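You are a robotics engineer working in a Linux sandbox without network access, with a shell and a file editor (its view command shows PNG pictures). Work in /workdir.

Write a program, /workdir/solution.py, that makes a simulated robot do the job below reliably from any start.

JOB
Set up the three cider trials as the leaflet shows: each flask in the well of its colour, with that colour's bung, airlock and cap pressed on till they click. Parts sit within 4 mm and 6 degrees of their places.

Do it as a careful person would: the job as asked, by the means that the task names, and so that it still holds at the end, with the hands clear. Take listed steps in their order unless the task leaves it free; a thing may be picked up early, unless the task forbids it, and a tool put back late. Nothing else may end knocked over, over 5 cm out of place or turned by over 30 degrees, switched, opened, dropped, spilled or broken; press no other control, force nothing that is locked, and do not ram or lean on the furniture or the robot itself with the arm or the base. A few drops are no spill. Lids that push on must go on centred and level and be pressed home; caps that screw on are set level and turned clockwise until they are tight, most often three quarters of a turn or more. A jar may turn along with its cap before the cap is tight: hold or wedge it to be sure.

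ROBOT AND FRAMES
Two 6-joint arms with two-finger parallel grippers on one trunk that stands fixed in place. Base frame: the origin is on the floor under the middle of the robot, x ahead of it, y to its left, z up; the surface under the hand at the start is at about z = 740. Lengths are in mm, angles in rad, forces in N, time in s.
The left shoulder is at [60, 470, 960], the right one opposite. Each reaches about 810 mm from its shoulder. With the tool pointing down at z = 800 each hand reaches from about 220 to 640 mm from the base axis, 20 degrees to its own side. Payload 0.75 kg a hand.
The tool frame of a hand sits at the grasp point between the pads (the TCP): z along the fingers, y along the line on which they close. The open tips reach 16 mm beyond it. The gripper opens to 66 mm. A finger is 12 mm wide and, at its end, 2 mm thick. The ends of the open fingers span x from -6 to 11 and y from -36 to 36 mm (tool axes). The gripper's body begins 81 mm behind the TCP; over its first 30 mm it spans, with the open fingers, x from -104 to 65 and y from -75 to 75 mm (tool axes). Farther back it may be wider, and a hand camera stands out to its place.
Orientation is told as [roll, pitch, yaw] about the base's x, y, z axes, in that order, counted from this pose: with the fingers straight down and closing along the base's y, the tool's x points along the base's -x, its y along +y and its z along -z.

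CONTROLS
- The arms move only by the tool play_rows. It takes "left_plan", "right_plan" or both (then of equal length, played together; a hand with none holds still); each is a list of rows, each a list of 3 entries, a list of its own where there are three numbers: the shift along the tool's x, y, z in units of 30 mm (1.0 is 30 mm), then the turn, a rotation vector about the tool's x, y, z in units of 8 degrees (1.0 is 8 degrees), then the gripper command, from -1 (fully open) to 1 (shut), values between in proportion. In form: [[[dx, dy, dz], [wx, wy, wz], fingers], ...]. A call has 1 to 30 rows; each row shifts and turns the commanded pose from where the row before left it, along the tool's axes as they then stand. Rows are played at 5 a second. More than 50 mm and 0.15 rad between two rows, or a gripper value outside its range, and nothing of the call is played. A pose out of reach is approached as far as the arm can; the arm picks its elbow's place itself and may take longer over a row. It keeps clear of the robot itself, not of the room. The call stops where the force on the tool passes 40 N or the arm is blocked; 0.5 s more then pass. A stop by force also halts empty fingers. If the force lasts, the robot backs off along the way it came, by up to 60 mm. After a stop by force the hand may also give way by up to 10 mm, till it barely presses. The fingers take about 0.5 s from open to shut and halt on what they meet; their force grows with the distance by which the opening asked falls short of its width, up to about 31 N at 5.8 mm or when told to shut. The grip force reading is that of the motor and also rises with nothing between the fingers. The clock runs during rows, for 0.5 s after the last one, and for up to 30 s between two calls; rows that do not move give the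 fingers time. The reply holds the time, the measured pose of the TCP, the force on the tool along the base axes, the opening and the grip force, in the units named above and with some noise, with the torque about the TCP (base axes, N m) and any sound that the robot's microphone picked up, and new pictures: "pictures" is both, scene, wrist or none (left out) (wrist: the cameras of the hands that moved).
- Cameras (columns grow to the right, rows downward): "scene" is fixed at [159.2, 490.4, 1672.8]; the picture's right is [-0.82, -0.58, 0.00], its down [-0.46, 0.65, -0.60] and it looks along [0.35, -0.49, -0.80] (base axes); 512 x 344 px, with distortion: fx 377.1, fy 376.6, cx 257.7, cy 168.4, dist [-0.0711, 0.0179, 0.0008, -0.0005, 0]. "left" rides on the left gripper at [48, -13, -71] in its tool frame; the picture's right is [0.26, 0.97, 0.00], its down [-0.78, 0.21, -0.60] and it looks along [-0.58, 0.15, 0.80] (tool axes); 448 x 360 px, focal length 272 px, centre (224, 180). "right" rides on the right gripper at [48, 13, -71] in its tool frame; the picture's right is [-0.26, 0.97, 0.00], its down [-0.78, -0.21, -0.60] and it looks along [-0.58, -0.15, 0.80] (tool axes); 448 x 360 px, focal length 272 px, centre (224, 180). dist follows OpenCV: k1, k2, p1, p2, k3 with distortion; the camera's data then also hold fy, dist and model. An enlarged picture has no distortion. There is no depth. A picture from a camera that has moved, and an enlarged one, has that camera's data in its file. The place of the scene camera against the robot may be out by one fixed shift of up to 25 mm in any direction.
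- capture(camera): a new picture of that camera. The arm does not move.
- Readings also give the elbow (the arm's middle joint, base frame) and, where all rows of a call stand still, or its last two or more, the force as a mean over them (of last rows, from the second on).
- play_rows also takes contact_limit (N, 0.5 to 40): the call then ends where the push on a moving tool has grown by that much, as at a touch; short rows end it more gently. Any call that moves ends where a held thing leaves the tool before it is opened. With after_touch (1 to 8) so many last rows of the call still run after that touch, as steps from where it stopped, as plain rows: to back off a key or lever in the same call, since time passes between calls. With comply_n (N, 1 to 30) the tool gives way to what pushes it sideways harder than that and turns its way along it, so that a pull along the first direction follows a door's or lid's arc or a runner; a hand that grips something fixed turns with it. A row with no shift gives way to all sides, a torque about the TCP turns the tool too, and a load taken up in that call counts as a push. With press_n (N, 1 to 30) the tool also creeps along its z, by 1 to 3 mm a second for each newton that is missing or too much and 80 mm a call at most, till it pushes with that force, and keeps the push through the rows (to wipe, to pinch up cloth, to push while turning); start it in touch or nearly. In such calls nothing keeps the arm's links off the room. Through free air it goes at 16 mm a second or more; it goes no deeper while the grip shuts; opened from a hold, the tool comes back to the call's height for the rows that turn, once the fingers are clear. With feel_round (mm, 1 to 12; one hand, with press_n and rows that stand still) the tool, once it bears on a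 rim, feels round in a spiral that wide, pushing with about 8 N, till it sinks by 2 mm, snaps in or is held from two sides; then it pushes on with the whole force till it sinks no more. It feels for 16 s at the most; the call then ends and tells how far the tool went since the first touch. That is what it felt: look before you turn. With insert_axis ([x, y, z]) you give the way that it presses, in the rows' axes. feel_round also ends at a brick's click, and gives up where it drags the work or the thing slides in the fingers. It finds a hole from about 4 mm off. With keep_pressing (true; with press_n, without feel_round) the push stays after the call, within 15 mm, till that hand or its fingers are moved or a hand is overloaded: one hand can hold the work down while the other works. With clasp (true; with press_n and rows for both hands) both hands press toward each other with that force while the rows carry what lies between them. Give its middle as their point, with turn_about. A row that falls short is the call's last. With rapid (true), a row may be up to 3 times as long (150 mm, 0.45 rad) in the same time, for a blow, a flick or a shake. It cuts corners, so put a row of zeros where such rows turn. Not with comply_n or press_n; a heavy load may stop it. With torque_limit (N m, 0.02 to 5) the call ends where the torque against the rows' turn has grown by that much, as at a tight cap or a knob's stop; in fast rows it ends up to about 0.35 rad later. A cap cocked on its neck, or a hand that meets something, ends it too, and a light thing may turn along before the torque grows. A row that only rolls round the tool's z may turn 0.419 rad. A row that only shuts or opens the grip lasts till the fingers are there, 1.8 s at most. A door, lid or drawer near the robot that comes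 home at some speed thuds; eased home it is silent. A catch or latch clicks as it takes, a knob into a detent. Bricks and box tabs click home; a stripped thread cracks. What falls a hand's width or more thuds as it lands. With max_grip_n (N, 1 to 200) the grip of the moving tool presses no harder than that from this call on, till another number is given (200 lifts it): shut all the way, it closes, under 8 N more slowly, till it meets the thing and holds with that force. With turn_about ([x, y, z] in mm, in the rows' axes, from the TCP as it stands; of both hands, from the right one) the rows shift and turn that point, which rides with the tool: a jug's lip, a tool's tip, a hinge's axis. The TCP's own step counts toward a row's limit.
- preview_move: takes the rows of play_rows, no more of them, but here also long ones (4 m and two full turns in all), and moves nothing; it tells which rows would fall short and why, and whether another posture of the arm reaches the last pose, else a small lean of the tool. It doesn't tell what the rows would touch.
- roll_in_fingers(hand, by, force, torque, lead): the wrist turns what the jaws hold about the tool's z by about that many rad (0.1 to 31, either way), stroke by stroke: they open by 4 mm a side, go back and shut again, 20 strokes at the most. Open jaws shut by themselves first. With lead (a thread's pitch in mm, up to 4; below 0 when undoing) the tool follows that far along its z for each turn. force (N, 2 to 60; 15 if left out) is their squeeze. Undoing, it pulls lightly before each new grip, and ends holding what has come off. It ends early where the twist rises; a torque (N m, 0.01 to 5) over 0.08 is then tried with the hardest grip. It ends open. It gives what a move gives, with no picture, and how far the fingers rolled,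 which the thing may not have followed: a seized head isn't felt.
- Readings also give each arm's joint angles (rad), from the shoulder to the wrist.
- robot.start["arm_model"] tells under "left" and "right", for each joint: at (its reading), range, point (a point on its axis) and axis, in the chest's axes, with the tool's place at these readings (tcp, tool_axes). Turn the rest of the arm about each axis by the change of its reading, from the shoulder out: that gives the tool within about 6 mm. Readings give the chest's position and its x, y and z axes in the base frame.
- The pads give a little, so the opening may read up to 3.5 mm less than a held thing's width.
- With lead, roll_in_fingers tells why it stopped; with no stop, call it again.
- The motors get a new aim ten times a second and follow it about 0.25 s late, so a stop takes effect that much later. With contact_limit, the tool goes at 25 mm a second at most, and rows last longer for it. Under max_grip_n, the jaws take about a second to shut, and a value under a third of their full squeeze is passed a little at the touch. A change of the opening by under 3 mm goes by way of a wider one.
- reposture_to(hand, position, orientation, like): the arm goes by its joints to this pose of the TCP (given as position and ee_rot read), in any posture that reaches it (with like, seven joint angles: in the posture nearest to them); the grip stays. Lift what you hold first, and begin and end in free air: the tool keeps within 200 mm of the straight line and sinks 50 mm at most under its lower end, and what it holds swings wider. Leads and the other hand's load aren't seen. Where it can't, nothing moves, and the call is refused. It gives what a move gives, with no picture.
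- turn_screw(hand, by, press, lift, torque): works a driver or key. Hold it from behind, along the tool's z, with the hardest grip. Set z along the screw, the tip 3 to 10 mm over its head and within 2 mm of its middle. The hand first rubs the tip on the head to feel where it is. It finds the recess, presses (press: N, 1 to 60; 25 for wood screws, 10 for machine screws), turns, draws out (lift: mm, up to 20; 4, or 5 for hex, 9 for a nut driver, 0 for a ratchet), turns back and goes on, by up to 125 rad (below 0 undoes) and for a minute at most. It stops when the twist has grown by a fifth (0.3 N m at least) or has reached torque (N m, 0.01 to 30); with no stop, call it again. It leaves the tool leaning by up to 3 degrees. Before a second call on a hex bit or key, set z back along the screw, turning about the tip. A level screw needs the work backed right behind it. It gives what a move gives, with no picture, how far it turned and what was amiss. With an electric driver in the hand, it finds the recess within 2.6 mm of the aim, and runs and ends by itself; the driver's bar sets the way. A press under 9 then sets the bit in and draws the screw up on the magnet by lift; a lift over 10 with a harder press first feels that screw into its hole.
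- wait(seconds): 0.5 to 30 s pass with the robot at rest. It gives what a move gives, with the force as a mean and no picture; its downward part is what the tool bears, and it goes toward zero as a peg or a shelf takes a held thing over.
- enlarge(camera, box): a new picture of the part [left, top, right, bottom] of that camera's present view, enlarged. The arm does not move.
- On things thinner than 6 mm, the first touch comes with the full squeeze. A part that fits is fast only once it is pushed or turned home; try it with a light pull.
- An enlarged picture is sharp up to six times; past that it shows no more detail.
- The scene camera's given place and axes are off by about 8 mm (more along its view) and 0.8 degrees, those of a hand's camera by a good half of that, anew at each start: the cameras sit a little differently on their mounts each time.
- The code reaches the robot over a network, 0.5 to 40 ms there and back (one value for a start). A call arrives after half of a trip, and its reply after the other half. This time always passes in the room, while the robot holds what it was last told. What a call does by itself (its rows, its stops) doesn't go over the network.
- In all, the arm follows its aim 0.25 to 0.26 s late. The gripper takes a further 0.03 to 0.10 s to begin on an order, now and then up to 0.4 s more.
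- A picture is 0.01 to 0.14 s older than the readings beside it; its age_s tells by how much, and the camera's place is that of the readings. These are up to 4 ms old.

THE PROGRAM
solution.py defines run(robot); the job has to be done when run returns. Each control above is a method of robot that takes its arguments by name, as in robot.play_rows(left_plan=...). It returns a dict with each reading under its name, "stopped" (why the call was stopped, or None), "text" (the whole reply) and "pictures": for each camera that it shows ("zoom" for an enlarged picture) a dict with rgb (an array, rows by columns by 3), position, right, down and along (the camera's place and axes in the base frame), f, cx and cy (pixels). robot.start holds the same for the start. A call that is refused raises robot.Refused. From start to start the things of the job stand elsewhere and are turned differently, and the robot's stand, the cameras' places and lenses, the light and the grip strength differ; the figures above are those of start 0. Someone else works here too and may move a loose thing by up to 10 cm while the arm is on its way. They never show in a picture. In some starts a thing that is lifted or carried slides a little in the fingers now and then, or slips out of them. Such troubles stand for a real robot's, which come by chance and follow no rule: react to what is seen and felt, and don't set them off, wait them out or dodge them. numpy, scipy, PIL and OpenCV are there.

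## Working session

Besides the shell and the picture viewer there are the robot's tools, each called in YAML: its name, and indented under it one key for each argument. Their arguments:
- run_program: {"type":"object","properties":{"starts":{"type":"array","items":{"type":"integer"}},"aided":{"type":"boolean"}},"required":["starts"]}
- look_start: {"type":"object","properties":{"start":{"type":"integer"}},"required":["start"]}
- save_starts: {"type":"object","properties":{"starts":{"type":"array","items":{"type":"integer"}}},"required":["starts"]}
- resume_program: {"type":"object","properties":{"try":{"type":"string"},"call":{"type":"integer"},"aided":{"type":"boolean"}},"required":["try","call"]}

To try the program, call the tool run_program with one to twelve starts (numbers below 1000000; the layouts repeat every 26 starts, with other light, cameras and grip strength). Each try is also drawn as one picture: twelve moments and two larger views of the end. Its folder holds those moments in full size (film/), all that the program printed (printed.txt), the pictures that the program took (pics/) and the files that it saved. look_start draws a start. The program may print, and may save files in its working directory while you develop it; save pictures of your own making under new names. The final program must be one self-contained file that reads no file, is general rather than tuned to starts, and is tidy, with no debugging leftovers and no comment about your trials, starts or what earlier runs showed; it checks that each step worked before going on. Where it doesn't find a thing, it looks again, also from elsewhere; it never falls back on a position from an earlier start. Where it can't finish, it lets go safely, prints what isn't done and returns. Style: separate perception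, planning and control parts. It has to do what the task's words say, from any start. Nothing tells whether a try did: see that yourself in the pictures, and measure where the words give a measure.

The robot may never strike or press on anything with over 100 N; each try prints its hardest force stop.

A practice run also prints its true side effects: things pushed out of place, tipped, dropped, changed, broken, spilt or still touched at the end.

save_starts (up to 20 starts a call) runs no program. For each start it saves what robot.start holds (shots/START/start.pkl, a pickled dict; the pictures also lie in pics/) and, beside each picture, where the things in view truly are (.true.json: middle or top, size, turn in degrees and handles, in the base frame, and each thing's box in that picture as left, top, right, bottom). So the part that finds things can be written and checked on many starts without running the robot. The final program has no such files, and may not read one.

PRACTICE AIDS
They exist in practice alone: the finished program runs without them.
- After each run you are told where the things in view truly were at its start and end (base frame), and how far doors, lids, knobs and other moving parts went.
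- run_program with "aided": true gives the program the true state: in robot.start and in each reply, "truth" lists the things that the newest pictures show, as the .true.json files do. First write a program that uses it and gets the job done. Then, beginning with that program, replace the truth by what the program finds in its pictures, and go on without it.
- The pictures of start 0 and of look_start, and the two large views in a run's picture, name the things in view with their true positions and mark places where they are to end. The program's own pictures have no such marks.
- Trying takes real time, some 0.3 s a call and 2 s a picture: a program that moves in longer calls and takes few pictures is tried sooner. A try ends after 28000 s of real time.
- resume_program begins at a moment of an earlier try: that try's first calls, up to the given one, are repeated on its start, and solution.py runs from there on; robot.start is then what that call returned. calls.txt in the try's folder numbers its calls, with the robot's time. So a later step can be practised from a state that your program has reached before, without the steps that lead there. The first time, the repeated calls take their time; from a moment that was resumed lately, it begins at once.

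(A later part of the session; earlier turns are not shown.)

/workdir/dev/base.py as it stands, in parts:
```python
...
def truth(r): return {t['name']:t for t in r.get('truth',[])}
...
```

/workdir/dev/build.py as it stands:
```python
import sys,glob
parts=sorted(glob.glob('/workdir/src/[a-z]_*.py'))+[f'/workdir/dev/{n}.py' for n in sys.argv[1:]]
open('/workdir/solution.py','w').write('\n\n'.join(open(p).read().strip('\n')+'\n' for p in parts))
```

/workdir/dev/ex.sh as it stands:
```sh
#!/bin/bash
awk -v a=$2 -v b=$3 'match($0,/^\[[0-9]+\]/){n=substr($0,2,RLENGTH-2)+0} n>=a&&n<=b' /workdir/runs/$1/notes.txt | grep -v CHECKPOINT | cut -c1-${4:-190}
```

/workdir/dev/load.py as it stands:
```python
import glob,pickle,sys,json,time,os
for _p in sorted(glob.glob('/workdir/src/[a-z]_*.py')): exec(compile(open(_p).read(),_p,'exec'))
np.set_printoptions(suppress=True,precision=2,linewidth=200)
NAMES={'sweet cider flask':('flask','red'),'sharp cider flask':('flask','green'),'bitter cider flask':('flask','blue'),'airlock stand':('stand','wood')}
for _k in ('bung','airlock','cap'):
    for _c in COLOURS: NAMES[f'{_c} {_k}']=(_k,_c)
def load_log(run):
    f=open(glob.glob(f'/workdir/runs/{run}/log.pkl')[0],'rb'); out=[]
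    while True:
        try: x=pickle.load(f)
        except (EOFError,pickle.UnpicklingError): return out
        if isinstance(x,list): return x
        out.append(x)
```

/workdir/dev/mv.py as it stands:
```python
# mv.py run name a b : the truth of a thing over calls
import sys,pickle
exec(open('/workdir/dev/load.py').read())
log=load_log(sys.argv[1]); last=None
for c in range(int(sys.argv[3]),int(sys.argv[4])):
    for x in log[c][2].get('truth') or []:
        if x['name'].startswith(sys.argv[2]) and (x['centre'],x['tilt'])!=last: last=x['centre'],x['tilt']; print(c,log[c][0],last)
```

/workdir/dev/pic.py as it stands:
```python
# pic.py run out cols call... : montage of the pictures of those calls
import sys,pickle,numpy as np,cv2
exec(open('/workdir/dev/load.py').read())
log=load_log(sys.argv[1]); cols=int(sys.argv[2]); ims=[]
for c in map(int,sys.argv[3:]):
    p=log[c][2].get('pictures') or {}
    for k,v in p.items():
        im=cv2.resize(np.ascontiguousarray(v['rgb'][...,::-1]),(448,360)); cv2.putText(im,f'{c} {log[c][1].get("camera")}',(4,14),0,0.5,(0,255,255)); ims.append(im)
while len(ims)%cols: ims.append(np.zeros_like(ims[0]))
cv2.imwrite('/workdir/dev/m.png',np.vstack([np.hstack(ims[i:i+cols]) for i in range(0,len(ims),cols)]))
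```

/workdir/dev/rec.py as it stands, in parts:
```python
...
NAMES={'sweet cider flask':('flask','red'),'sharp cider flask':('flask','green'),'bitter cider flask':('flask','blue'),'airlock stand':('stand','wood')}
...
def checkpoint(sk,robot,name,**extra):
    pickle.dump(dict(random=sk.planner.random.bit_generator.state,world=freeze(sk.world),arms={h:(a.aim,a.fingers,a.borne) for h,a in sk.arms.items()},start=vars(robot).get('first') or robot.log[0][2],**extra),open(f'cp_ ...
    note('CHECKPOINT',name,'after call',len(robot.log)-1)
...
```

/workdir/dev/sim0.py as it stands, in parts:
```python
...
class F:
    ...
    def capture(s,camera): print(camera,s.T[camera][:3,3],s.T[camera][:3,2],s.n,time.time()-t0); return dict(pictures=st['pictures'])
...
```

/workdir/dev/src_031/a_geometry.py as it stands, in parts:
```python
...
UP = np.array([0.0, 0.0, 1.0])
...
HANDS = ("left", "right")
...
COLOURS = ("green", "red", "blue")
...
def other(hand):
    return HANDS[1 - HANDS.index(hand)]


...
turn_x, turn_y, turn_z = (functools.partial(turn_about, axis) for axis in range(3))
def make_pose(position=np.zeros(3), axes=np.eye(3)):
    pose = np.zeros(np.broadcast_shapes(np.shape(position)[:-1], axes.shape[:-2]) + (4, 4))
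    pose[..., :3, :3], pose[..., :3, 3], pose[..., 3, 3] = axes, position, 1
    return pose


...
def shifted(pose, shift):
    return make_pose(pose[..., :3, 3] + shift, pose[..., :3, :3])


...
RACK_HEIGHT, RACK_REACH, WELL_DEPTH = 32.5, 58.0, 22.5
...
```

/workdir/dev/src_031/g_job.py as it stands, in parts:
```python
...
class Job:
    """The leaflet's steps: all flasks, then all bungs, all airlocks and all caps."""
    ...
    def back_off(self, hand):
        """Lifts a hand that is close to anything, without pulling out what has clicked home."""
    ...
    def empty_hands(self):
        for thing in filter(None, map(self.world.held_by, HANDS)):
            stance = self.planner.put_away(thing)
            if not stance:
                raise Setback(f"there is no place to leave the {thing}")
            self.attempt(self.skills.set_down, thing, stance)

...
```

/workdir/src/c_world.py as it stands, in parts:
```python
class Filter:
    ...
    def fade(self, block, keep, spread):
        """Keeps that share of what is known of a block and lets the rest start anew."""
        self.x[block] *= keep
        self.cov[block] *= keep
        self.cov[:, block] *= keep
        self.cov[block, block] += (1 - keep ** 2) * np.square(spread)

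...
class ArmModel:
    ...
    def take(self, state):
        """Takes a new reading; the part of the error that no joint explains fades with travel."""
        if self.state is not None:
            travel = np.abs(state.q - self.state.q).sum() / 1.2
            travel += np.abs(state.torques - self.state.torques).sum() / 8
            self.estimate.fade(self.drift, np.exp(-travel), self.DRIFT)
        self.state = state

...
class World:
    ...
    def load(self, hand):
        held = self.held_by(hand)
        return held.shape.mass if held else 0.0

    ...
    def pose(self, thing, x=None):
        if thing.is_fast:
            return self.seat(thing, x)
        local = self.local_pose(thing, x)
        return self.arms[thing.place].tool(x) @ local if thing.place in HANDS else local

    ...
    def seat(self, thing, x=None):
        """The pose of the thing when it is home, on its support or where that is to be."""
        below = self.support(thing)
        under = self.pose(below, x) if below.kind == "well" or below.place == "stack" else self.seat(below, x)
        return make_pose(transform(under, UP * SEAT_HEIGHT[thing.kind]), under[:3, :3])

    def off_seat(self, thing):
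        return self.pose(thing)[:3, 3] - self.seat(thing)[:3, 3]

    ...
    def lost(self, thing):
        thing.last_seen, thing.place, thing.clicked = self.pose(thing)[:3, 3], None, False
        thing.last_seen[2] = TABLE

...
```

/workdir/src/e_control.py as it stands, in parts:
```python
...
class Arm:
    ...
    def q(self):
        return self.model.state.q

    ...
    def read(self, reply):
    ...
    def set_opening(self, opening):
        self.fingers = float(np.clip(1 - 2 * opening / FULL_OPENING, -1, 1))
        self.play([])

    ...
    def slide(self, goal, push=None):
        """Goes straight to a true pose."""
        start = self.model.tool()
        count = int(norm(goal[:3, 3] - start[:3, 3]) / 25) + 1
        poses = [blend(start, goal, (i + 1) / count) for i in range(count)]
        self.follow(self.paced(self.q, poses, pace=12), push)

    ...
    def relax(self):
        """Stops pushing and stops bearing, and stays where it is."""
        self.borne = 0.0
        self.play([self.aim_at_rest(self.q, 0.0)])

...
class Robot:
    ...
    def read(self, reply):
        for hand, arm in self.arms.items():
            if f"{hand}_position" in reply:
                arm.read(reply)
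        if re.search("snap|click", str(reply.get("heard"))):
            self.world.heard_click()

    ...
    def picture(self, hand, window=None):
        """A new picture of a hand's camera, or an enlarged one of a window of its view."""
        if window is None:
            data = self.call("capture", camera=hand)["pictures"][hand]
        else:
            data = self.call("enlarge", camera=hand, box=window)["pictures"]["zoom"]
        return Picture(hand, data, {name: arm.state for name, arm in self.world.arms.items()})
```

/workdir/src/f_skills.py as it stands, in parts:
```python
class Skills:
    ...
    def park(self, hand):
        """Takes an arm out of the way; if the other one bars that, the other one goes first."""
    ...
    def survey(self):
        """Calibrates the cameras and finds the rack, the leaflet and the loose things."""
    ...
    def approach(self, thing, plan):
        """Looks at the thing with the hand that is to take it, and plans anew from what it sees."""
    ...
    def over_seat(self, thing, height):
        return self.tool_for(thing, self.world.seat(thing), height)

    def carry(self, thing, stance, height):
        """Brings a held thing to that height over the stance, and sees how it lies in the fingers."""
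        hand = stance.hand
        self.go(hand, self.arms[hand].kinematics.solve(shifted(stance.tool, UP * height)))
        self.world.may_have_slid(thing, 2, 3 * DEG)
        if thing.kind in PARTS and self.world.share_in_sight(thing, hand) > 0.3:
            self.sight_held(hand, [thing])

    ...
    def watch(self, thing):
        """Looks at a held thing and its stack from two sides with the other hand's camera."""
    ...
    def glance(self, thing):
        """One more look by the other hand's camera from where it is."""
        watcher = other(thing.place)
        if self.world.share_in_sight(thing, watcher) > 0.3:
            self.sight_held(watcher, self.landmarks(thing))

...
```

View /workdir/dev/m.png

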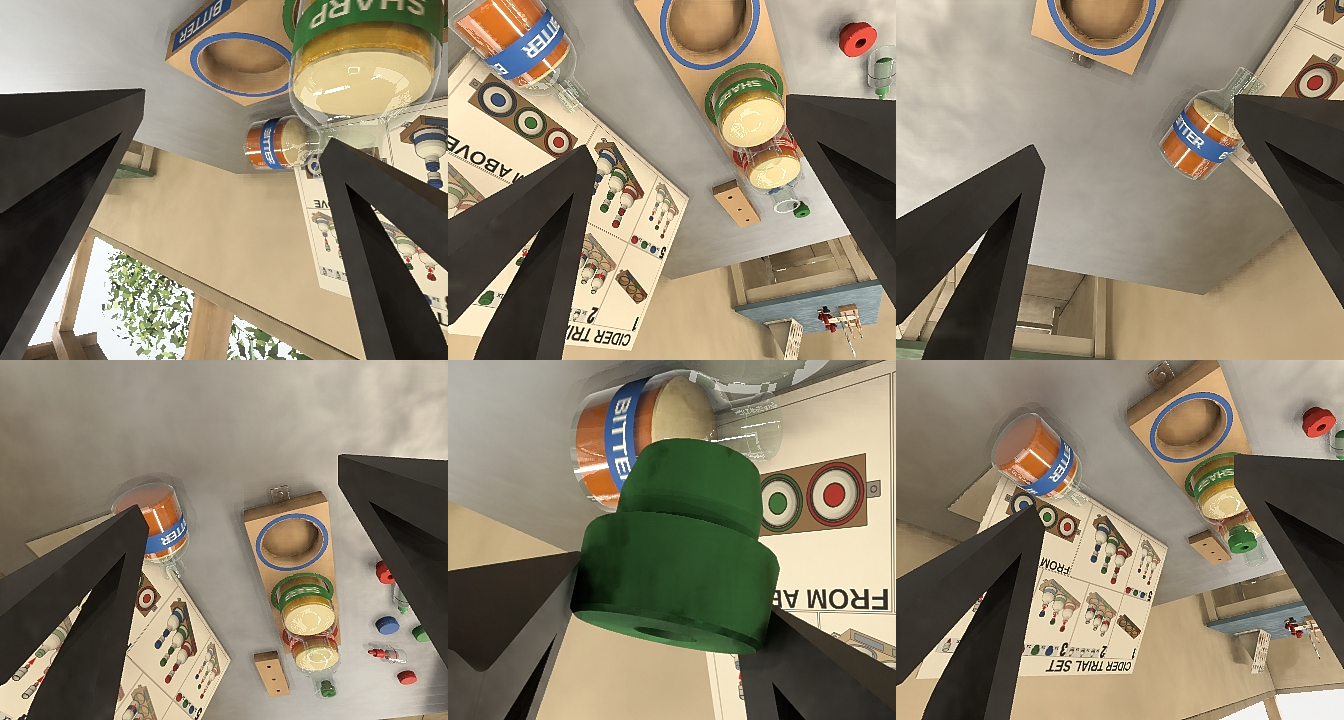

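```bash
cd /workdir && cat > dev/fdrop.py <<'E'
def _run(robot):
    job=Job(robot); sk,w,pl=job.skills,job.world,job.planner; sk.survey()
    rng=np.random.default_rng(int(sk.arms['left'].q[0]*1e6)%1000)
    for colour,d in zip(COLOURS,rng.permutation([rng.uniform(5,15),rng.uniform(15,35),rng.uniform(35,70)])):
        t=w.things['flask',colour]; name=next(n for n,k in NAMES.items() if k==('flask',colour))
        try:
            for _ in range(3):
                job.empty_hands()
                tr=sk.approach(t,pl.next_transfer); start=w.pose(t)[:3,3]
                sk.take(t,tr.take)
                if tr.bring: break
            h=t.place; arm=sk.arms[h]
            sk.carry(t,tr.bring,WELL_DEPTH+30); sk.watch(t)
            u=turn_z(np.pi+rng.uniform(-0.6,0.6))[:,0]
            arm.slide(shifted(sk.over_seat(t,WELL_DEPTH+30),u*d)); sk.glance(t)
            off=w.off_seat(t); seat=w.seat(t)[:3,3]
            w.lost(t); arm.set_opening(66); arm.borne=0.0; arm.relax(); job.back_off(h)
            sk.robot.picture(other(h)); 
            robot.wait(seconds=2); sk.robot.picture(other(h)); robot.capture(camera='scene')
            tt=REC.truth[name]; print(colour,'off',off.round(),'->',(np.array(tt['centre'])-seat).round(),'tilt',tt['tilt'],'call',len(REC.log)-1)
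            checkpoint(sk,REC,f'{len(REC.log)-1}_dropped_{colour}')
            if tt['tilt']>5:
                t.place='table'; t.base=make_pose(np.array(tt['centre'])-UP*60)
            else:
                t.place='table'; t.base=make_pose(np.array(tt['centre'])-UP*65)
            w.estimate.fade(t.numbers,0,np.ones(5)*0.01); t.trust=99
            sk.park(h)
        except (Setback,AttributeError) as e: print('SETBACK',e); [job.back_off(h) for h in HANDS]
E
python dev/build.py rec full fdrop
```

```text
(no output)
```

run_program:
  starts: [233,234,235,236,237,238]
  aided: true

```text
start 233: the program ran to its end; ended at 273 s after 160 calls; force stops 0; side effects: none; picture: runs/032_start233/film.png
truly, at the start (base frame, mm): sweet cider flask middle [454.0, -276.0, 805.0], turned 70.0 degrees; sharp cider flask middle [548.0, -400.0, 805.0], turned -103.0 degrees; bitter cider flask middle [342.0, -16.0, 805.0], turned 20.0 degrees; red bung middle [408.0, 275.0, 754.0], turned 20.0 degrees; red airlock middle [350.0, 490.0, 756.0], turned -49.0 degrees; red cap middle [304.0, 141.0, 748.0], turned -84.0 degrees; green bung middle [511.0, 343.0, 754.0], turned -143.0 degrees; green airlock middle [686.0, 382.0, 756.0], turned -165.0 degrees; green cap middle [491.0, 259.0, 748.0], turned -156.0 degrees; blue bung middle [380.0, 364.0, 754.0], turned -80.0 degrees; blue airlock middle [545.0, 509.0, 756.0], turned -28.0 degrees; blue cap middle [390.0, 89.0, 748.0], turned -49.0 degrees; airlock stand middle [595.0, 285.0, 750.0], turned -90.0 degrees
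truly, at the end (base frame, mm): sweet cider flask middle [372.0, -91.0, 778.0], turned 125.0 degrees; sharp cider flask middle [633.0, 26.0, 778.0], turned -114.0 degrees; bitter cider flask middle [342.0, -15.0, 805.0], turned 20.0 degrees; red bung middle [408.0, 275.0, 754.0], turned 20.0 degrees; red airlock middle [350.0, 490.0, 756.0], turned -49.0 degrees; red cap middle [304.0, 141.0, 748.0], turned -84.0 degrees; green bung middle [511.0, 343.0, 754.0], turned -143.0 degrees; green airlock middle [686.0, 382.0, 756.0], turned -165.0 degrees; green cap middle [491.0, 259.0, 748.0], turned -156.0 degrees; blue bung middle [380.0, 364.0, 754.0], turned -80.0 degrees; blue airlock middle [545.0, 509.0, 756.0], turned -28.0 degrees; blue cap middle [390.0, 89.0, 748.0], turned -49.0 degrees; airlock stand middle [595.0, 285.0, 750.0], turned -90.0 degrees
green off [-8.  0. 53.] -> [145.  26.  28.] tilt 92 call 65
SETBACK the red flask slipped out of the fingers
SETBACK 'NoneType' object has no attribute 'take'
245s 161 calls; relay rf

start 234: the program ran to its end; ended at 232 s after 139 calls; force stops 0; side effects: none; picture: runs/032_start234/film.png
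truly, at the start (base frame, mm): sweet cider flask middle [560.0, -334.0, 805.0], turned -138.0 degrees; sharp cider flask middle [594.0, -478.0, 805.0], turned -139.0 degrees; bitter cider flask middle [342.0, -168.0, 805.0], turned 104.0 degrees; red bung middle [450.0, 134.0, 754.0], turned 35.0 degrees; red airlock middle [630.0, -28.0, 756.0], turned -24.0 degrees; red cap middle [445.0, 226.0, 748.0], turned -126.0 degrees; green bung middle [520.0, 319.0, 754.0], turned 145.0 degrees; green airlock middle [531.0, 203.0, 756.0], turned 92.0 degrees; green cap middle [608.0, 412.0, 748.0], turned 125.0 degrees; blue bung middle [436.0, -121.0, 754.0], turned -50.0 degrees; blue airlock middle [313.0, 217.0, 756.0], turned 124.0 degrees; blue cap middle [659.0, 92.0, 748.0], turned 81.0 degrees; airlock stand middle [645.0, 235.0, 750.0], turned -90.0 degrees
truly, at the end (base frame, mm): sweet cider flask middle [358.0, 79.0, 778.0], turned -93.0 degrees; sharp cider flask middle [675.0, -63.0, 777.0], turned 177.0 degrees; bitter cider flask middle [582.0, -156.0, 811.0], turned 82.0 degrees; red bung middle [449.0, 135.0, 754.0], turned 32.0 degrees; red airlock middle [727.0, -61.0, 756.0], turned -176.0 degrees; red cap middle [445.0, 226.0, 748.0], turned -126.0 degrees; green bung middle [520.0, 319.0, 754.0], turned 145.0 degrees; green airlock middle [531.0, 203.0, 756.0], turned 92.0 degrees; green cap middle [608.0, 412.0, 748.0], turned 125.0 degrees; blue bung middle [436.0, -121.0, 754.0], turned -50.0 degrees; blue airlock middle [313.0, 217.0, 756.0], turned 124.0 degrees; blue cap middle [659.0, 92.0, 748.0], turned 81.0 degrees
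green off [-7. -3. 53.] -> [132. -18.  27.] tilt 92 call 64
red off [-45.  28.  47.] -> [-183.   16.   28.] tilt 92 call 110
blue off [-26.  -2.  56.] -> [40. -0. 61.] tilt 66 call 138
216s 140 calls; relay rf

start 235: the program ran to its end; ended at 230 s after 142 calls; force stops 0; side effects: none; picture: runs/032_start235/film.png
truly, at the start (base frame, mm): sweet cider flask middle [617.0, -401.0, 805.0], turned -85.0 degrees; sharp cider flask middle [327.0, 19.0, 805.0], turned 136.0 degrees; bitter cider flask middle [373.0, -252.0, 805.0], turned 56.0 degrees; red bung middle [680.0, 307.0, 754.0], turned -139.0 degrees; red airlock middle [310.0, 165.0, 756.0], turned -50.0 degrees; red cap middle [512.0, 453.0, 748.0], turned -11.0 degrees; green bung middle [512.0, 231.0, 754.0], turned -104.0 degrees; green airlock middle [459.0, 316.0, 756.0], turned 125.0 degrees; green cap middle [332.0, 260.0, 748.0], turned -57.0 degrees; blue bung middle [577.0, 152.0, 754.0], turned 95.0 degrees; blue airlock middle [274.0, 366.0, 756.0], turned 152.0 degrees; blue cap middle [414.0, 215.0, 748.0], turned -114.0 degrees; airlock stand middle [595.0, 285.0, 750.0], turned -90.0 degrees
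truly, at the end (base frame, mm): sweet cider flask middle [456.0, 96.0, 837.0], turned -18.0 degrees; sharp cider flask middle [605.0, -6.0, 786.0], turned 34.0 degrees; bitter cider flask middle [535.0, -110.0, 817.0], turned 78.0 degrees; red bung middle [680.0, 307.0, 754.0], turned -139.0 degrees; red airlock middle [310.0, 165.0, 756.0], turned -50.0 degrees; red cap middle [512.0, 453.0, 748.0], turned -11.0 degrees; green bung middle [512.0, 231.0, 754.0], turned -104.0 degrees; green airlock middle [459.0, 316.0, 756.0], turned 125.0 degrees; green cap middle [332.0, 260.0, 748.0], turned -57.0 degrees; blue bung middle [577.0, 152.0, 754.0], turned 95.0 degrees; blue airlock middle [274.0, 366.0, 756.0], turned 152.0 degrees; blue cap middle [414.0, 215.0, 748.0], turned -114.0 degrees; cider trial leaflet middle [752.0, -72.0, 873.0], turned -91.0 degrees
green off [-20.   4.  54.] -> [116. -10.  37.] tilt 119 call 67
red off [-38. -14.  54.] -> [-32. -18.  87.] tilt 0 call 114
blue off [-5. -1. 54.] -> [42. -2. 67.] tilt 56 call 141
198s 143 calls; relay rf

start 236: the program ran to its end; ended at 199 s after 120 calls; force stops 0; side effects: none; picture: runs/032_start236/film.png
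truly, at the start (base frame, mm): sweet cider flask middle [611.0, -418.0, 805.0], turned -111.0 degrees; sharp cider flask middle [453.0, -497.0, 805.0], turned 85.0 degrees; bitter cider flask middle [590.0, -212.0, 805.0], turned 69.0 degrees; red bung middle [494.0, 375.0, 754.0], turned -76.0 degrees; red airlock middle [616.0, 33.0, 756.0], turned -3.0 degrees; red cap middle [536.0, 318.0, 748.0], turned 177.0 degrees; green bung middle [396.0, 301.0, 754.0], turned -103.0 degrees; green airlock middle [502.0, 131.0, 756.0], turned -119.0 degrees; green cap middle [282.0, -15.0, 748.0], turned 177.0 degrees; blue bung middle [381.0, -16.0, 754.0], turned -138.0 degrees; blue airlock middle [614.0, -100.0, 756.0], turned 27.0 degrees; blue cap middle [378.0, -169.0, 748.0], turned -91.0 degrees; airlock stand middle [595.0, 185.0, 750.0], turned -90.0 degrees
truly, at the end (base frame, mm): sweet cider flask middle [600.0, 1.0, 799.0], turned -90.0 degrees; sharp cider flask middle [447.0, -125.0, 837.0], turned 133.0 degrees; bitter cider flask middle [524.0, -187.0, 821.0], turned 79.0 degrees; red bung middle [494.0, 375.0, 754.0], turned -76.0 degrees; red airlock middle [624.0, 32.0, 756.0], turned 16.0 degrees; red cap middle [536.0, 318.0, 748.0], turned 177.0 degrees; green bung middle [396.0, 301.0, 754.0], turned -103.0 degrees; green airlock middle [502.0, 131.0, 756.0], turned -119.0 degrees; green cap middle [282.0, -15.0, 748.0], turned 177.0 degrees; blue bung middle [381.0, -16.0, 754.0], turned -138.0 degrees; blue airlock middle [614.0, -100.0, 756.0], turned 27.0 degrees; blue cap middle [378.0, -169.0, 748.0], turned -91.0 degrees; airlock stand middle [595.0, 185.0, 750.0], turned -90.0 degrees; cider trial leaflet middle [800.0, -45.0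, 873.0], turned -95.0 degrees
green off [-48. -25.  51.] -> [-45. -28.  87.] tilt 0 call 64
red off [-8. -1. 55.] -> [107.  -9.  49.] tilt 106 call 92
blue off [-12.  -8.  51.] -> [30. 23. 72.] tilt 45 call 119
181s 121 calls;

start 237: the program ran to its end; ended at 256 s after 158 calls; force stops 0; side effects: none; picture: runs/032_start237/film.png
truly, at the start (base frame, mm): sweet cider flask middle [430.0, -224.0, 805.0], turned -102.0 degrees; sharp cider flask middle [570.0, -335.0, 805.0], turned -142.0 degrees; bitter cider flask middle [549.0, -156.0, 805.0], turned 26.0 degrees; red bung middle [314.0, 177.0, 754.0], turned 159.0 degrees; red airlock middle [315.0, 383.0, 756.0], turned 101.0 degrees; red cap middle [432.0, 571.0, 748.0], turned -124.0 degrees; green bung middle [752.0, 340.0, 754.0], turned -101.0 degrees; green airlock middle [617.0, 89.0, 756.0], turned 67.0 degrees; green cap middle [295.0, 281.0, 748.0], turned -60.0 degrees; blue bung middle [380.0, 463.0, 754.0], turned -92.0 degrees; blue airlock middle [501.0, 376.0, 756.0], turned 165.0 degrees; blue cap middle [340.0, 104.0, 748.0], turned 166.0 degrees; airlock stand middle [595.0, 385.0, 750.0], turned -90.0 degrees
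truly, at the end (base frame, mm): sweet cider flask middle [319.0, 268.0, 778.0], turned 93.0 degrees; sharp cider flask middle [526.0, 79.0, 812.0], turned -110.0 degrees; bitter cider flask middle [532.0, -8.0, 810.0], turned 42.0 degrees; red bung middle [314.0, 177.0, 754.0], turned 159.0 degrees; red airlock middle [315.0, 383.0, 756.0], turned 101.0 degrees; red cap middle [432.0, 571.0, 748.0], turned -124.0 degrees; green bung middle [752.0, 340.0, 754.0], turned -101.0 degrees; green airlock middle [617.0, 89.0, 756.0], turned 67.0 degrees; green cap middle [264.0, 295.0, 748.0], turned -60.0 degrees; blue bung middle [380.0, 463.0, 754.0], turned -92.0 degrees; blue airlock middle [501.0, 376.0, 756.0], turned 165.0 degrees; blue cap middle [340.0, 104.0, 748.0], turned 166.0 degrees
green off [-16.   5.  52.] -> [ 30. -17.  63.] tilt 63 call 83
red off [-54.  32.  52.] -> [-178.   63.   28.] tilt 92 call 130
blue off [-10.  -1.  52.] -> [39.  7. 60.] tilt 68 call 157
214s 159 calls; relay gf | relay rf

start 238: the program ran to its end; ended at 229 s after 144 calls; force stops 0; side effects: none; picture: runs/032_start238/film.png
truly, at the start (base frame, mm): sweet cider flask middle [349.0, -163.0, 805.0], turned -90.0 degrees; sharp cider flask middle [613.0, -277.0, 805.0], turned 81.0 degrees; bitter cider flask middle [400.0, -296.0, 805.0], turned 174.0 degrees; red bung middle [655.0, 227.0, 754.0], turned 122.0 degrees; red airlock middle [418.0, 286.0, 756.0], turned 101.0 degrees; red cap middle [455.0, 357.0, 748.0], turned -143.0 degrees; green bung middle [292.0, 31.0, 754.0], turned -62.0 degrees; green airlock middle [636.0, 424.0, 756.0], turned -10.0 degrees; green cap middle [534.0, 441.0, 748.0], turned -113.0 degrees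; blue bung middle [321.0, 97.0, 754.0], turned -52.0 degrees; blue airlock middle [603.0, 340.0, 776.0], turned -141.0 degrees; blue cap middle [381.0, 82.0, 748.0], turned -88.0 degrees; airlock stand middle [586.0, 281.0, 750.0], turned -90.0 degrees; cider trial leaflet middle [806.0, 67.0, 873.0], turned -92.0 degrees
truly, at the end (base frame, mm): sweet cider flask middle [670.0, 120.0, 777.0], turned 150.0 degrees; sharp cider flask middle [464.0, 3.0, 837.0], turned 113.0 degrees; bitter cider flask middle [449.0, -128.0, 837.0], turned -169.0 degrees; green bung middle [292.0, 31.0, 754.0], turned -62.0 degrees; blue bung middle [321.0, 97.0, 754.0], turned -52.0 degrees; blue cap middle [381.0, 82.0, 748.0], turned -88.0 degrees; airlock stand middle [587.0, 287.0, 750.0], turned -89.0 degrees
green off [-32.   3.  54.] -> [-33.   2.  87.] tilt 0 call 69
red off [-6. -4. 54.] -> [175.  11.  27.] tilt 92 call 116
blue off [-45. -18.  54.] -> [-46. -18.  87.] tilt 0 call 143
213s 145 calls; relay rf
```

```bash
cd /workdir && grep -n "slipped" runs/032_start233/notes.txt | head -3; python dev/mv.py 032_start233 sweet 60 160 | head -20; n=$(grep "slipped" runs/032_start233/notes.txt | head -1 | sed 's/^\[\([0-9]*\)\].*/\1/'); bash dev/ex.sh 032_start233 $((n-8)) $((n+1))
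```

```text
60 play_rows ([454.0, -276.0, 805.0], 0)
76 play_rows ([454.0, -277.0, 805.0], 0)
77 play_rows ([454.0, -279.0, 848.0], 0)
78 play_rows ([280.0, -131.0, 843.0], 0)
79 play_rows ([276.0, -134.0, 807.0], 1)
80 play_rows ([277.0, -132.0, 805.0], 0)
95 play_rows ([276.0, -132.0, 805.0], 0)
96 play_rows ([279.0, -132.0, 850.0], 0)
97 play_rows ([372.0, -91.0, 778.0], 92)
[1] open left 66 -> 66.0
```

```bash
cd /workdir && cat > dev/q9.py <<'E'
import sys,pickle,numpy as np,re
exec(open('/workdir/dev/load.py').read())
for run,c,name in (('027_start49',87,'sharp'),('029_start91',165,'sweet'),('031_start232',196,'bitter'),('023_start30',109,'sweet'),('024_start28',82,'sharp'),('029_start73',143,'sweet'),('031_start215',285,'sweet')):
    f=open(f'/workdir/runs/{run}/log.pkl','rb'); L=[pickle.load(f) for _ in range(c+12)]
    h='left' if 'left_plan' in L[c][1] else 'right'
    tr=[(i,t['centre'],t['tilt']) for i in range(c-1,c+12) for t in L[i][2].get('truth') or [] if t['name'].startswith(name)]
    print(run,L[c][2]['stopped'][:20],'of',len(L[c][1][h+'_plan']),'from',L[c-1][2][h+'_position'],'to',L[c][2][h+'_position'],tr[:1],tr[1:2],tr[-1:])
E
python dev/q9.py
```

```text
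027_start49 stopped in row 9 (ri of 19 from [552.0, -351.6, 905.7] to [573.3, -193.8, 986.6] [(86, [549.0, -356.0, 849.0], 0)] [(87, [586.0, -331.0, 805.0], 0)] [(98, [586.0, -331.0, 805.0], 0)]
029_start91 stopped in row 10 (r of 24 from [415.0, -322.4, 900.6] to [456.7, -281.6, 1014.1] [(164, [411.0, -324.0, 848.0], 0)] [(165, [388.0, -298.0, 805.0], 0)] [(176, [388.0, -298.0, 805.0], 0)]
031_start232 stopped in row 10 (r of 10 from [352.9, -297.9, 903.2] to [498.3, -256.2, 932.5] [(195, [350.0, -299.0, 848.0], 0)] [(196, [667.0, -330.0, 779.0], 90)] [(207, [666.0, -330.0, 779.0], 90)]Traceback (most recent call last):
  File "/workdir/dev/q9.py", line 7, in <module>
    print(run,L[c][2]['stopped'][:20],'of',len(L[c][1][h+'_plan']),'from',L[c-1][2][h+'_position'],'to',L[c][2][h+'_position'],tr[:1],tr[1:2],tr[-1:])
              ~~~~~~~~~~~~~~~~~~^^^^^
TypeError: 'NoneType' object is not subscriptable
```

```bash
cd /workdir && cat > dev/q9.py <<'E'
import sys,pickle,numpy as np,re
exec(open('/workdir/dev/load.py').read())
for run,c,name in (('032_start233',97,'sweet'),('027_start49',87,'sharp'),('029_start91',165,'sweet'),('031_start232',196,'bitter'),('023_start30',109,'sweet'),('024_start28',82,'sharp'),('029_start73',143,'sweet'),('031_start215',285,'sweet')):
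    f=open(f'/workdir/runs/{run}/log.pkl','rb'); L=[pickle.load(f) for _ in range(c+12)]
    h='left' if 'left_plan' in L[c][1] else 'right'
    tr=[(i,t['centre'],t['tilt']) for i in range(c-1,c+12) for t in L[i][2].get('truth') or [] if t['name'].startswith(name)]
    print(run,str(L[c][2]['stopped'])[:20],'of',len(L[c][1][h+'_plan']),'from',L[c-1][2][h+'_position'],'to',L[c][2][h+'_position'],tr[:1],tr[1:2],tr[-1:],L[c][2].get('heard'))
E
python dev/q9.py; bash dev/ex.sh 032_start233 92 99
```

```text
032_start233 stopped in row 9 (le of 23 from [280.6, -128.5, 908.2] to [296.3, -119.6, 1022.5] [(96, [279.0, -132.0, 850.0], 0)] [(97, [372.0, -91.0, 778.0], 92)] [(108, [372.0, -91.0, 778.0], 92)] None
027_start49 stopped in row 9 (ri of 19 from [552.0, -351.6, 905.7] to [573.3, -193.8, 986.6] [(86, [549.0, -356.0, 849.0], 0)] [(87, [586.0, -331.0, 805.0], 0)] [(98, [586.0, -331.0, 805.0], 0)] None
029_start91 stopped in row 10 (r of 24 from [415.0, -322.4, 900.6] to [456.7, -281.6, 1014.1] [(164, [411.0, -324.0, 848.0], 0)] [(165, [388.0, -298.0, 805.0], 0)] [(176, [388.0, -298.0, 805.0], 0)] None
031_start232 stopped in row 10 (r of 10 from [352.9, -297.9, 903.2] to [498.3, -256.2, 932.5] [(195, [350.0, -299.0, 848.0], 0)] [(196, [667.0, -330.0, 779.0], 90)] [(207, [666.0, -330.0, 779.0], 90)] None
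023_start30 None of 7 from [270.6, -92.8, 861.7] to [271.6, -95.5, 921.5] [(108, [269.0, -91.0, 805.0], 0)] [(109, [268.0, -90.0, 805.0], 0)] [(120, [268.0, -90.0, 805.0], 0)] None
024_start28 stopped in row 7 (ri of 7 from [455.2, -497.3, 861.7] to [459.1, -496.5, 913.5] [(81, [453.0, -497.0, 805.0], 0)] [(82, [454.0, -497.0, 805.0], 0)] [(93, [454.0, -497.0, 805.0], 0)] None
029_start73 stopped in row 7 (ri of 7 from [560.2, -349.1, 858.6] to [565.4, -348.2, 915.4] [(142, [558.0, -350.0, 805.0], 0)] [(143, [559.0, -349.0, 805.0], 0)] [(154, [559.0, -349.0, 805.0], 0)] None
031_start215 stopped in row 7 (ri of 7 from [373.2, -391.5, 860.6] to [371.5, -389.9, 912.2] [(284, [374.0, -390.0, 805.0], 0)] [(285, [368.0, -406.0, 805.0], 0)] [(296, [368.0, -406.0, 805.0], 0)] None
[92] slide left off [-0.76 -2.1   3.09] [-0.67  0.21  0.04] F [-0.2 -0.8  1.5] push None
[94] settle left miss [-0.34  0.3  -0.38] F [ 0.1 -0.4  1.5] bend 0.94
[95] open left 0 -> 34.5
[96] slide left off [ 2.62  1.4  -0.78] [-0.14 -0.01  0.2 ] F [ 0.2 -1.9 -6.6] push None
[97] heard None stopped stopped in row 9 (left hand): the held thing left the tool; the commanded pose is now the measured one
[98] open left 66 -> 66.0
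[99] travel right n=1 to [ 291. -411. 1023.] z [-0.   -0.03 -1.  ] off [ 2.35  0.54 -0.33] [-0.01 -0.03 -0.14]
```

```bash
cd /workdir && sed -i 's/WELL_DEPTH+30),u\*d/WELL_DEPTH+13),u*d/; s/rng.uniform(5,15),rng.uniform(15,35),rng.uniform(35,70)/rng.uniform(5,12),rng.uniform(12,22),rng.uniform(22,40)/' dev/fdrop.py && python dev/build.py rec full fdrop
```

```text
(no output)
```

run_program:
  starts: [234,235,236,238]
  aided: true

```text
start 234: the program ran to its end; ended at 229 s after 140 calls; force stops 0; side effects: none; picture: runs/033_start234/film.png
truly, at the start (base frame, mm): sweet cider flask middle [560.0, -334.0, 805.0], turned -138.0 degrees; sharp cider flask middle [594.0, -478.0, 805.0], turned -139.0 degrees; bitter cider flask middle [342.0, -168.0, 805.0], turned 104.0 degrees; red bung middle [450.0, 134.0, 754.0], turned 35.0 degrees; red airlock middle [630.0, -28.0, 756.0], turned -24.0 degrees; red cap middle [445.0, 226.0, 748.0], turned -126.0 degrees; green bung middle [520.0, 319.0, 754.0], turned 145.0 degrees; green airlock middle [531.0, 203.0, 756.0], turned 92.0 degrees; green cap middle [608.0, 412.0, 748.0], turned 125.0 degrees; blue bung middle [436.0, -121.0, 754.0], turned -50.0 degrees; blue airlock middle [313.0, 217.0, 756.0], turned 124.0 degrees; blue cap middle [659.0, 92.0, 748.0], turned 81.0 degrees; airlock stand middle [645.0, 235.0, 750.0], turned -90.0 degrees
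truly, at the end (base frame, mm): sweet cider flask middle [544.0, 59.0, 815.0], turned -73.0 degrees; sharp cider flask middle [681.0, -53.0, 778.0], turned -132.0 degrees; bitter cider flask middle [517.0, -179.0, 837.0], turned 84.0 degrees; red bung middle [450.0, 134.0, 754.0], turned 35.0 degrees; red airlock middle [687.0, 53.0, 756.0], turned 9.0 degrees; red cap middle [445.0, 226.0, 748.0], turned -126.0 degrees; green bung middle [520.0, 319.0, 754.0], turned 145.0 degrees; green airlock middle [531.0, 203.0, 756.0], turned 92.0 degrees; green cap middle [608.0, 412.0, 748.0], turned 125.0 degrees; blue bung middle [436.0, -121.0, 754.0], turned -50.0 degrees; blue airlock middle [313.0, 217.0, 756.0], turned 124.0 degrees; blue cap middle [656.0, 114.0, 748.0], turned 116.0 degrees
green off [-15.   9.  39.] -> [139.  -7.  28.] tilt 92 call 65
red off [-12.  -4.  36.] -> [ 2. -4. 65.] tilt 0 call 111
blue off [-28. -19.  39.] -> [-26. -21.  87.] tilt 0 call 139
188s 141 calls; relay rf

start 235: the program ran to its end; ended at 227 s after 141 calls; force stops 0; side effects: none; picture: runs/033_start235/film.png
truly, at the start (base frame, mm): sweet cider flask middle [617.0, -401.0, 805.0], turned -85.0 degrees; sharp cider flask middle [327.0, 19.0, 805.0], turned 136.0 degrees; bitter cider flask middle [373.0, -252.0, 805.0], turned 56.0 degrees; red bung middle [680.0, 307.0, 754.0], turned -139.0 degrees; red airlock middle [310.0, 165.0, 756.0], turned -50.0 degrees; red cap middle [512.0, 453.0, 748.0], turned -11.0 degrees; green bung middle [512.0, 231.0, 754.0], turned -104.0 degrees; green airlock middle [459.0, 316.0, 756.0], turned 125.0 degrees; green cap middle [332.0, 260.0, 748.0], turned -57.0 degrees; blue bung middle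 [577.0, 152.0, 754.0], turned 95.0 degrees; blue airlock middle [274.0, 366.0, 756.0], turned 152.0 degrees; blue cap middle [414.0, 215.0, 748.0], turned -114.0 degrees; airlock stand middle [595.0, 285.0, 750.0], turned -90.0 degrees
truly, at the end (base frame, mm): sweet cider flask middle [530.0, 91.0, 811.0], turned -7.0 degrees; sharp cider flask middle [495.0, 0.0, 815.0], turned 158.0 degrees; bitter cider flask middle [527.0, -114.0, 809.0], turned 79.0 degrees; red bung middle [680.0, 307.0, 754.0], turned -139.0 degrees; red airlock middle [310.0, 165.0, 756.0], turned -50.0 degrees; red cap middle [512.0, 453.0, 748.0], turned -11.0 degrees; green bung middle [512.0, 231.0, 754.0], turned -104.0 degrees; green airlock middle [459.0, 316.0, 756.0], turned 125.0 degrees; green cap middle [332.0, 260.0, 748.0], turned -57.0 degrees; blue bung middle [577.0, 152.0, 754.0], turned 95.0 degrees; blue airlock middle [274.0, 366.0, 756.0], turned 152.0 degrees; blue cap middle [414.0, 215.0, 748.0], turned -114.0 degrees; cider trial leaflet middle [728.0, -70.0, 873.0], turned -86.0 degrees
green off [-8. -6. 37.] -> [ 6. -4. 66.] tilt 0 call 65
red off [-15.   7.  35.] -> [ 39. -19.  62.] tilt 66 call 111
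blue off [-21.   3.  36.] -> [34. -4. 59.] tilt 70 call 140
182s 142 calls; relay rf

start 236: the program ran to its end; ended at 193 s after 121 calls; force stops 0; side effects: none; picture: runs/033_start236/film.png
truly, at the start (base frame, mm): sweet cider flask middle [611.0, -418.0, 805.0], turned -111.0 degrees; sharp cider flask middle [453.0, -497.0, 805.0], turned 85.0 degrees; bitter cider flask middle [590.0, -212.0, 805.0], turned 69.0 degrees; red bung middle [494.0, 375.0, 754.0], turned -76.0 degrees; red airlock middle [616.0, 33.0, 756.0], turned -3.0 degrees; red cap middle [536.0, 318.0, 748.0], turned 177.0 degrees; green bung middle [396.0, 301.0, 754.0], turned -103.0 degrees; green airlock middle [502.0, 131.0, 756.0], turned -119.0 degrees; green cap middle [282.0, -15.0, 748.0], turned 177.0 degrees; blue bung middle [381.0, -16.0, 754.0], turned -138.0 degrees; blue airlock middle [614.0, -100.0, 756.0], turned 27.0 degrees; blue cap middle [378.0, -169.0, 748.0], turned -91.0 degrees; airlock stand middle [595.0, 185.0, 750.0], turned -90.0 degrees
truly, at the end (base frame, mm): sweet cider flask middle [494.0, 10.0, 815.0], turned -69.0 degrees; sharp cider flask middle [527.0, -112.0, 811.0], turned 106.0 degrees; bitter cider flask middle [534.0, -208.0, 813.0], turned 76.0 degrees; red bung middle [494.0, 375.0, 754.0], turned -76.0 degrees; red airlock middle [616.0, 33.0, 756.0], turned -3.0 degrees; red cap middle [536.0, 318.0, 748.0], turned 177.0 degrees; green bung middle [396.0, 301.0, 754.0], turned -103.0 degrees; green airlock middle [460.0, 198.0, 756.0], turned 52.0 degrees; green cap middle [282.0, -15.0, 748.0], turned 177.0 degrees; blue bung middle [381.0, -16.0, 754.0], turned -138.0 degrees; blue airlock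 middle [614.0, -100.0, 756.0], turned 27.0 degrees; blue cap middle [378.0, -169.0, 748.0], turned -91.0 degrees; airlock stand middle [595.0, 185.0, 750.0], turned -90.0 degrees
green off [-19.  13.  41.] -> [ 35. -14.  61.] tilt 66 call 64
red off [-9. -7. 36.] -> [ 2. -2. 65.] tilt 0 call 93
blue off [-19.  -0.  36.] -> [40.  1. 63.] tilt 64 call 120
164s 122 calls;

start 238: the program ran to its end; ended at 224 s after 142 calls; force stops 0; side effects: none; picture: runs/033_start238/film.png
truly, at the start (base frame, mm): sweet cider flask middle [349.0, -163.0, 805.0], turned -90.0 degrees; sharp cider flask middle [613.0, -277.0, 805.0], turned 81.0 degrees; bitter cider flask middle [400.0, -296.0, 805.0], turned 174.0 degrees; red bung middle [655.0, 227.0, 754.0], turned 122.0 degrees; red airlock middle [418.0, 286.0, 756.0], turned 101.0 degrees; red cap middle [455.0, 357.0, 748.0], turned -143.0 degrees; green bung middle [292.0, 31.0, 754.0], turned -62.0 degrees; green airlock middle [636.0, 424.0, 756.0], turned -10.0 degrees; green cap middle [534.0, 441.0, 748.0], turned -113.0 degrees; blue bung middle [321.0, 97.0, 754.0], turned -52.0 degrees; blue airlock middle [603.0, 340.0, 776.0], turned -141.0 degrees; blue cap middle [381.0, 82.0, 748.0], turned -88.0 degrees; airlock stand middle [586.0, 281.0, 750.0], turned -90.0 degrees; cider trial leaflet middle [806.0, 67.0, 873.0], turned -92.0 degrees
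truly, at the end (base frame, mm): sweet cider flask middle [520.0, 139.0, 814.0], turned -50.0 degrees; sharp cider flask middle [519.0, 27.0, 821.0], turned 114.0 degrees; bitter cider flask middle [529.0, -104.0, 810.0], turned 140.0 degrees; green bung middle [292.0, 31.0, 754.0], turned -62.0 degrees; blue bung middle [321.0, 97.0, 754.0], turned -52.0 degrees; blue cap middle [381.0, 82.0, 748.0], turned -88.0 degrees
green off [-6. -5. 36.] -> [22. 26. 71.] tilt 44 call 68
red off [-20.   1.  40.] -> [24. 28. 64.] tilt 61 call 114
blue off [-10.  -6.  38.] -> [33.  4. 60.] tilt 68 call 141
182s 143 calls; relay rf
```

```bash
cd /workdir && sed -n 343,420p src/b_perception.py; sed -n 290,376p src/a_geometry.py
```

```text
def template_guesses(kind, mask, picture, camera):
    """Places where the mask, seen from above, looks most like a well's ring or like the stand."""
    cell = 3.0
    xs, ys = (np.arange(low, high, cell) for low, high in TABLE_AREA)
    z = TABLE + {"well": RACK_HEIGHT, "stand": 17}[kind]
    grid = np.stack(np.meshgrid(xs, ys, [z], indexing="ij"), axis=-1)[:, :, 0]
    pixels = picture.project(camera, grid)
    above = sample(mask, pixels) * picture.contains(pixels)
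    u, v = np.mgrid[-36:37, -36:37] * cell
    guesses = []
    for azimuth in np.arange(0, np.pi, 10 * DEG) if kind == "stand" else [0.0]:
        if kind == "stand":
            c, s = np.cos(azimuth), np.sin(azimuth)
            beyond = np.maximum(np.abs(u * c + v * s) - 85, np.abs(v * c - u * s) - 26)
        else:
            beyond = np.abs(np.hypot(u, v) - np.mean(RING_RADII)) - 4
        core, surround = beyond < 0, (beyond > 6) & (beyond < 18)
        response = cv2.filter2D(above, -1, (core / core.sum() - surround / surround.sum()).astype(np.float32))
        i, j = np.unravel_index(response.argmax(), response.shape)
        guesses.append((response[i, j], resting_pose(kind, (xs[i], ys[j]), azimuth)))
    strength, pose = max(guesses, key=lambda guess: guess[0])
    return [pose] if strength > (0.5 if kind == "stand" else 0.15) else []


def patches(mask, picture, camera, height, least, most):
    """The mask's patches whose area (mm2) at that height is within bounds: their pixels, place and scale."""
    _, labels, stats, centroids = cv2.connectedComponentsWithStats(mask)
    for label in np.nonzero(stats[1:, cv2.CC_STAT_AREA] >= 20)[0] + 1:
        spot = picture.on_plane(camera, centroids[label] + 0.5, height)
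        if spot is not None and on_table(spot):
            scale = picture.focal / ((spot - camera[:3, 3]) @ camera[:3, 2])
            if least < stats[label, cv2.CC_STAT_AREA] / scale ** 2 < most:
                yield (labels == label).astype(np.uint8), spot, scale


def flask_guesses(mask, picture, camera):
    """Places where a flask's label could explain a patch of the mask."""
    mask = cv2.morphologyEx(mask, cv2.MORPH_CLOSE, np.ones((5, 5), np.uint8))
    return [resting_pose("flask", spot + turn_z(azimuth_of(spot - camera[:3, 3])) @ [28, side, 0])
            for _, spot, _ in patches(mask, picture, camera, TABLE + np.mean(BAND_HEIGHTS), 200, 4000)
            for side in (0, -22, 22)]


def part_guesses(kind, tilts, floor, mask, picture, camera):
    """Poses on a level floor in which a part could explain the thickest places of the mask's patches."""
    middle = UP * {"bung": 22, "airlock": 21, "cap": 11}[kind]
    least_area, thinnest, directions = (70, 3, 16) if kind == "airlock" else (350, 7, 8)
    resting = [(resting_pose(kind, (0, 0), azimuth, floor, tilt), middle)
               for tilt in tilts for azimuth in azimuths_for(tilt, directions)]
    standing = [(make_pose(UP * (floor + 4)), UP * z) for z in (20, 61) if kind == "airlock" and floor == TABLE]
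    guesses = []
    for patch, _, scale in patches(mask, picture, camera, floor + 16, least_area, 3000):
        depth = cv2.distanceTransform(patch, cv2.DIST_L2, 5) / scale
        for _ in range(3):
            row, column = np.unravel_index(depth.argmax(), depth.shape)
            thickness = depth.max()
            if thickness < thinnest:
                break
            for pose, point in resting * int(kind != "airlock" or thickness < 13) + standing * int(thickness < 17):
                spot = picture.on_plane(camera, [column + 0.5, row + 0.5], transform(pose, point)[2])
                if spot is not None:
                    guesses.append(shifted(pose, spot - transform(pose, point)))
            cv2.circle(depth, (int(column), int(row)), int(max(24, 1.6 * thickness) * scale), 0, -1)
    return guesses


def finger_edges(darkest, picture, mount, reach):
    """Outline points of the open fingertips in the tool frame, their normals and their edges."""
    points, normals = [], []
    for frame in finger_frames(picture.states[picture.hand].opening):
        tip, tip_normals = silhouette([transform(frame, FINGER_END)], lambda p: picture.project(mount, p))
        near_end = tip[:, 2] > -14
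        points.append(tip[near_end])
        normals.append(tip_normals[near_end])
    points, normals = np.vstack(points), np.vstack(normals)
    pixels = picture.project(mount, points)
    level = cv2.threshold((darkest * 255).clip(0, 255).astype(np.uint8), 0, 255, cv2.THRESH_OTSU)[0] / 255
    offsets, found = find_edges((darkest < level).astype(np.uint8), -darkest, pixels, normals, reach)
    MOST_FOREARM_ROLL = 2.0

    def __init__(self, model, chest):
        points = np.array(model["point"]) + chest
        self.shoulder = points[1]
        upper_arm = points[3] - points[1]
        self.upper, self.fore = norm(upper_arm), norm(points[5] - points[3])
        self.hand = norm(np.array(model["tcp"]) + chest - points[5])
        mirror = np.sign(model["axis"][0][2])
        self.signs = np.array([mirror, 1, 1, mirror, 1, mirror])
        waist, shoulder = self.from_reading(model["at"])[:2]
        self.crank = np.arctan2(upper_arm @ turn_z(waist)[:, 0], upper_arm[2]) - shoulder
        ranges = np.sort(np.array(model["range"])[self.JOINTS] * self.signs[:, None], axis=1)
        self.low, self.high = ranges[:, 0] + self.END_MARGINS, ranges[:, 1] - self.END_MARGINS
        self.low[2], self.low[4] = self.crank + self.LEAST_ELBOW_BEND, self.LEAST_WRIST_BEND
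        self.low[3], self.high[3] = -self.MOST_FOREARM_ROLL, self.MOST_FOREARM_ROLL

    def from_reading(self, angles):
        return np.array(angles)[self.JOINTS] * self.signs

    def links(self, q):
        """The elbow, the wrist, the forearm's axes and the tool's pose."""
        waist = turn_z(q[..., 0])
        elbow = self.shoulder + (waist @ turn_y(q[..., 1] + self.crank))[..., 2] * self.upper
        forearm = waist @ turn_y(q[..., 1] + q[..., 2] - np.pi / 2)
        wrist = elbow + forearm[..., 0] * self.fore
        axes = forearm @ turn_x(q[..., 3]) @ turn_y(q[..., 4]) @ turn_x(q[..., 5]) @ self.TOOL_AXES
        return elbow, wrist, forearm, make_pose(wrist + axes[..., 2] * self.hand, axes)

    def forward(self, q):
        return self.links(q)[3]

    def solve(self, tools):
        """Joint angles with the elbow up and the wrist bent down; NaN where a pose is too far."""
        to_wrist = tools[..., :3, 3] - tools[..., :3, 2] * self.hand - self.shoulder
        span = np.linalg.norm(to_wrist, axis=-1)
        span = np.where((span > 100) & (span < self.upper + self.fore), span, np.nan)
        bend = np.arccos((span ** 2 - self.upper ** 2 - self.fore ** 2) / (2 * self.upper * self.fore))
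        lift = np.arctan2(self.fore * np.sin(bend), self.upper + self.fore * np.cos(bend))
        waist, elbow = np.arctan2(to_wrist[..., 1], to_wrist[..., 0]), bend + self.crank
        shoulder = np.arccos(to_wrist[..., 2] / span) - lift - self.crank
        forearm = turn_z(waist) @ turn_y(shoulder + elbow - np.pi / 2)
        m = np.swapaxes(forearm, -1, -2) @ tools[..., :3, :3] @ self.TOOL_AXES.T
        return np.stack([waist, shoulder, elbow, np.arctan2(m[..., 1, 0], -m[..., 2, 0]),
                         np.arccos(np.clip(m[..., 0, 0], -1, 1)), np.arctan2(m[..., 0, 1], m[..., 0, 2])], axis=-1)

    def allows(self, q, slack=0.0):
        """Whether postures keep clear of the joints' ends and of singularities."""
        return np.all((q >= self.low - slack) & (q <= self.high + slack), axis=-1)

    def strain(self, q, pressing):
        """How ill postures suit fine work: stretched, near a singularity, or soft in the forearm's roll."""
        stretched = np.maximum(0.6 - (q[..., 2] - self.crank), 0) / 0.34
        straight_wrist = np.maximum(0.5 - q[..., 4], 0) / 0.28
        sway = np.abs(np.sin(q[..., 3]) * np.sin(q[..., 4]))
        return (0.6 * stretched ** 2 + 0.6 * straight_wrist ** 2 + (4 if pressing else 0.5) * sway
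                + 0.2 * q[..., 3] ** 2 + 0.05 * q[..., 5] ** 2)

    def efforts(self, postures, lever=200):
        """How far the hand moves from each posture to the next; a turn counts as at the end of the lever."""
        tools = self.forward(postures)
        cosines = ((tools[1:, ..., :3, :3] * tools[:-1, ..., :3, :3]).sum(axis=(-1, -2)) - 1) / 2
        shifts = np.linalg.norm(np.diff(tools[..., :3, 3], axis=0), axis=-1)
        return np.maximum(shifts, lever * np.arccos(cosines.clip(-1, 1)))

    def effort(self, a, b):
        return self.efforts(np.linspace(a, b, 4)).sum(axis=0)

    def gravity(self, q, load):
        """Rough torques (N m) of the arm's weight and of a load (kg) about the joints."""
        elbow, wrist, forearm, tool = self.links(q)
        masses = [(0.8, (self.shoulder + elbow) / 2), (0.7, (elbow + wrist) / 2),
                  (0.8, tool[..., :3, 3] - 120 * tool[..., :3, 2]), (load, tool[..., :3, 3])]
        joints = [(forearm[..., 1], self.shoulder, 0), (forearm[..., 1], elbow, 1),
                  (forearm[..., 0], wrist, 2), ((forearm @ turn_x(q[..., 3]))[..., 1], wrist, 2)]
        torques = np.zeros(q.shape)
        for j, (axis, pivot, first) in enumerate(joints, start=1):
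            lever = sum(mass * (centre - pivot) for mass, centre in masses[first:])
            torques[..., j] = GRAVITY / 1000 * (lever[..., 0] * axis[..., 1] - lever[..., 1] * axis[..., 0])
        return torques

    def forearm_solid(self, q):
        elbow, _, forearm, _ = self.links(q)
        sides = (-FOREARM_RADIUS, FOREARM_RADIUS)
        return Solid(transform(make_pose(elbow, forearm), box((-40, self.fore), sides, sides)))
```

```bash
cd /workdir && python dev/pic.py 033_start235 3 63 65 109 111 138 140
```

```text
(no output)
```

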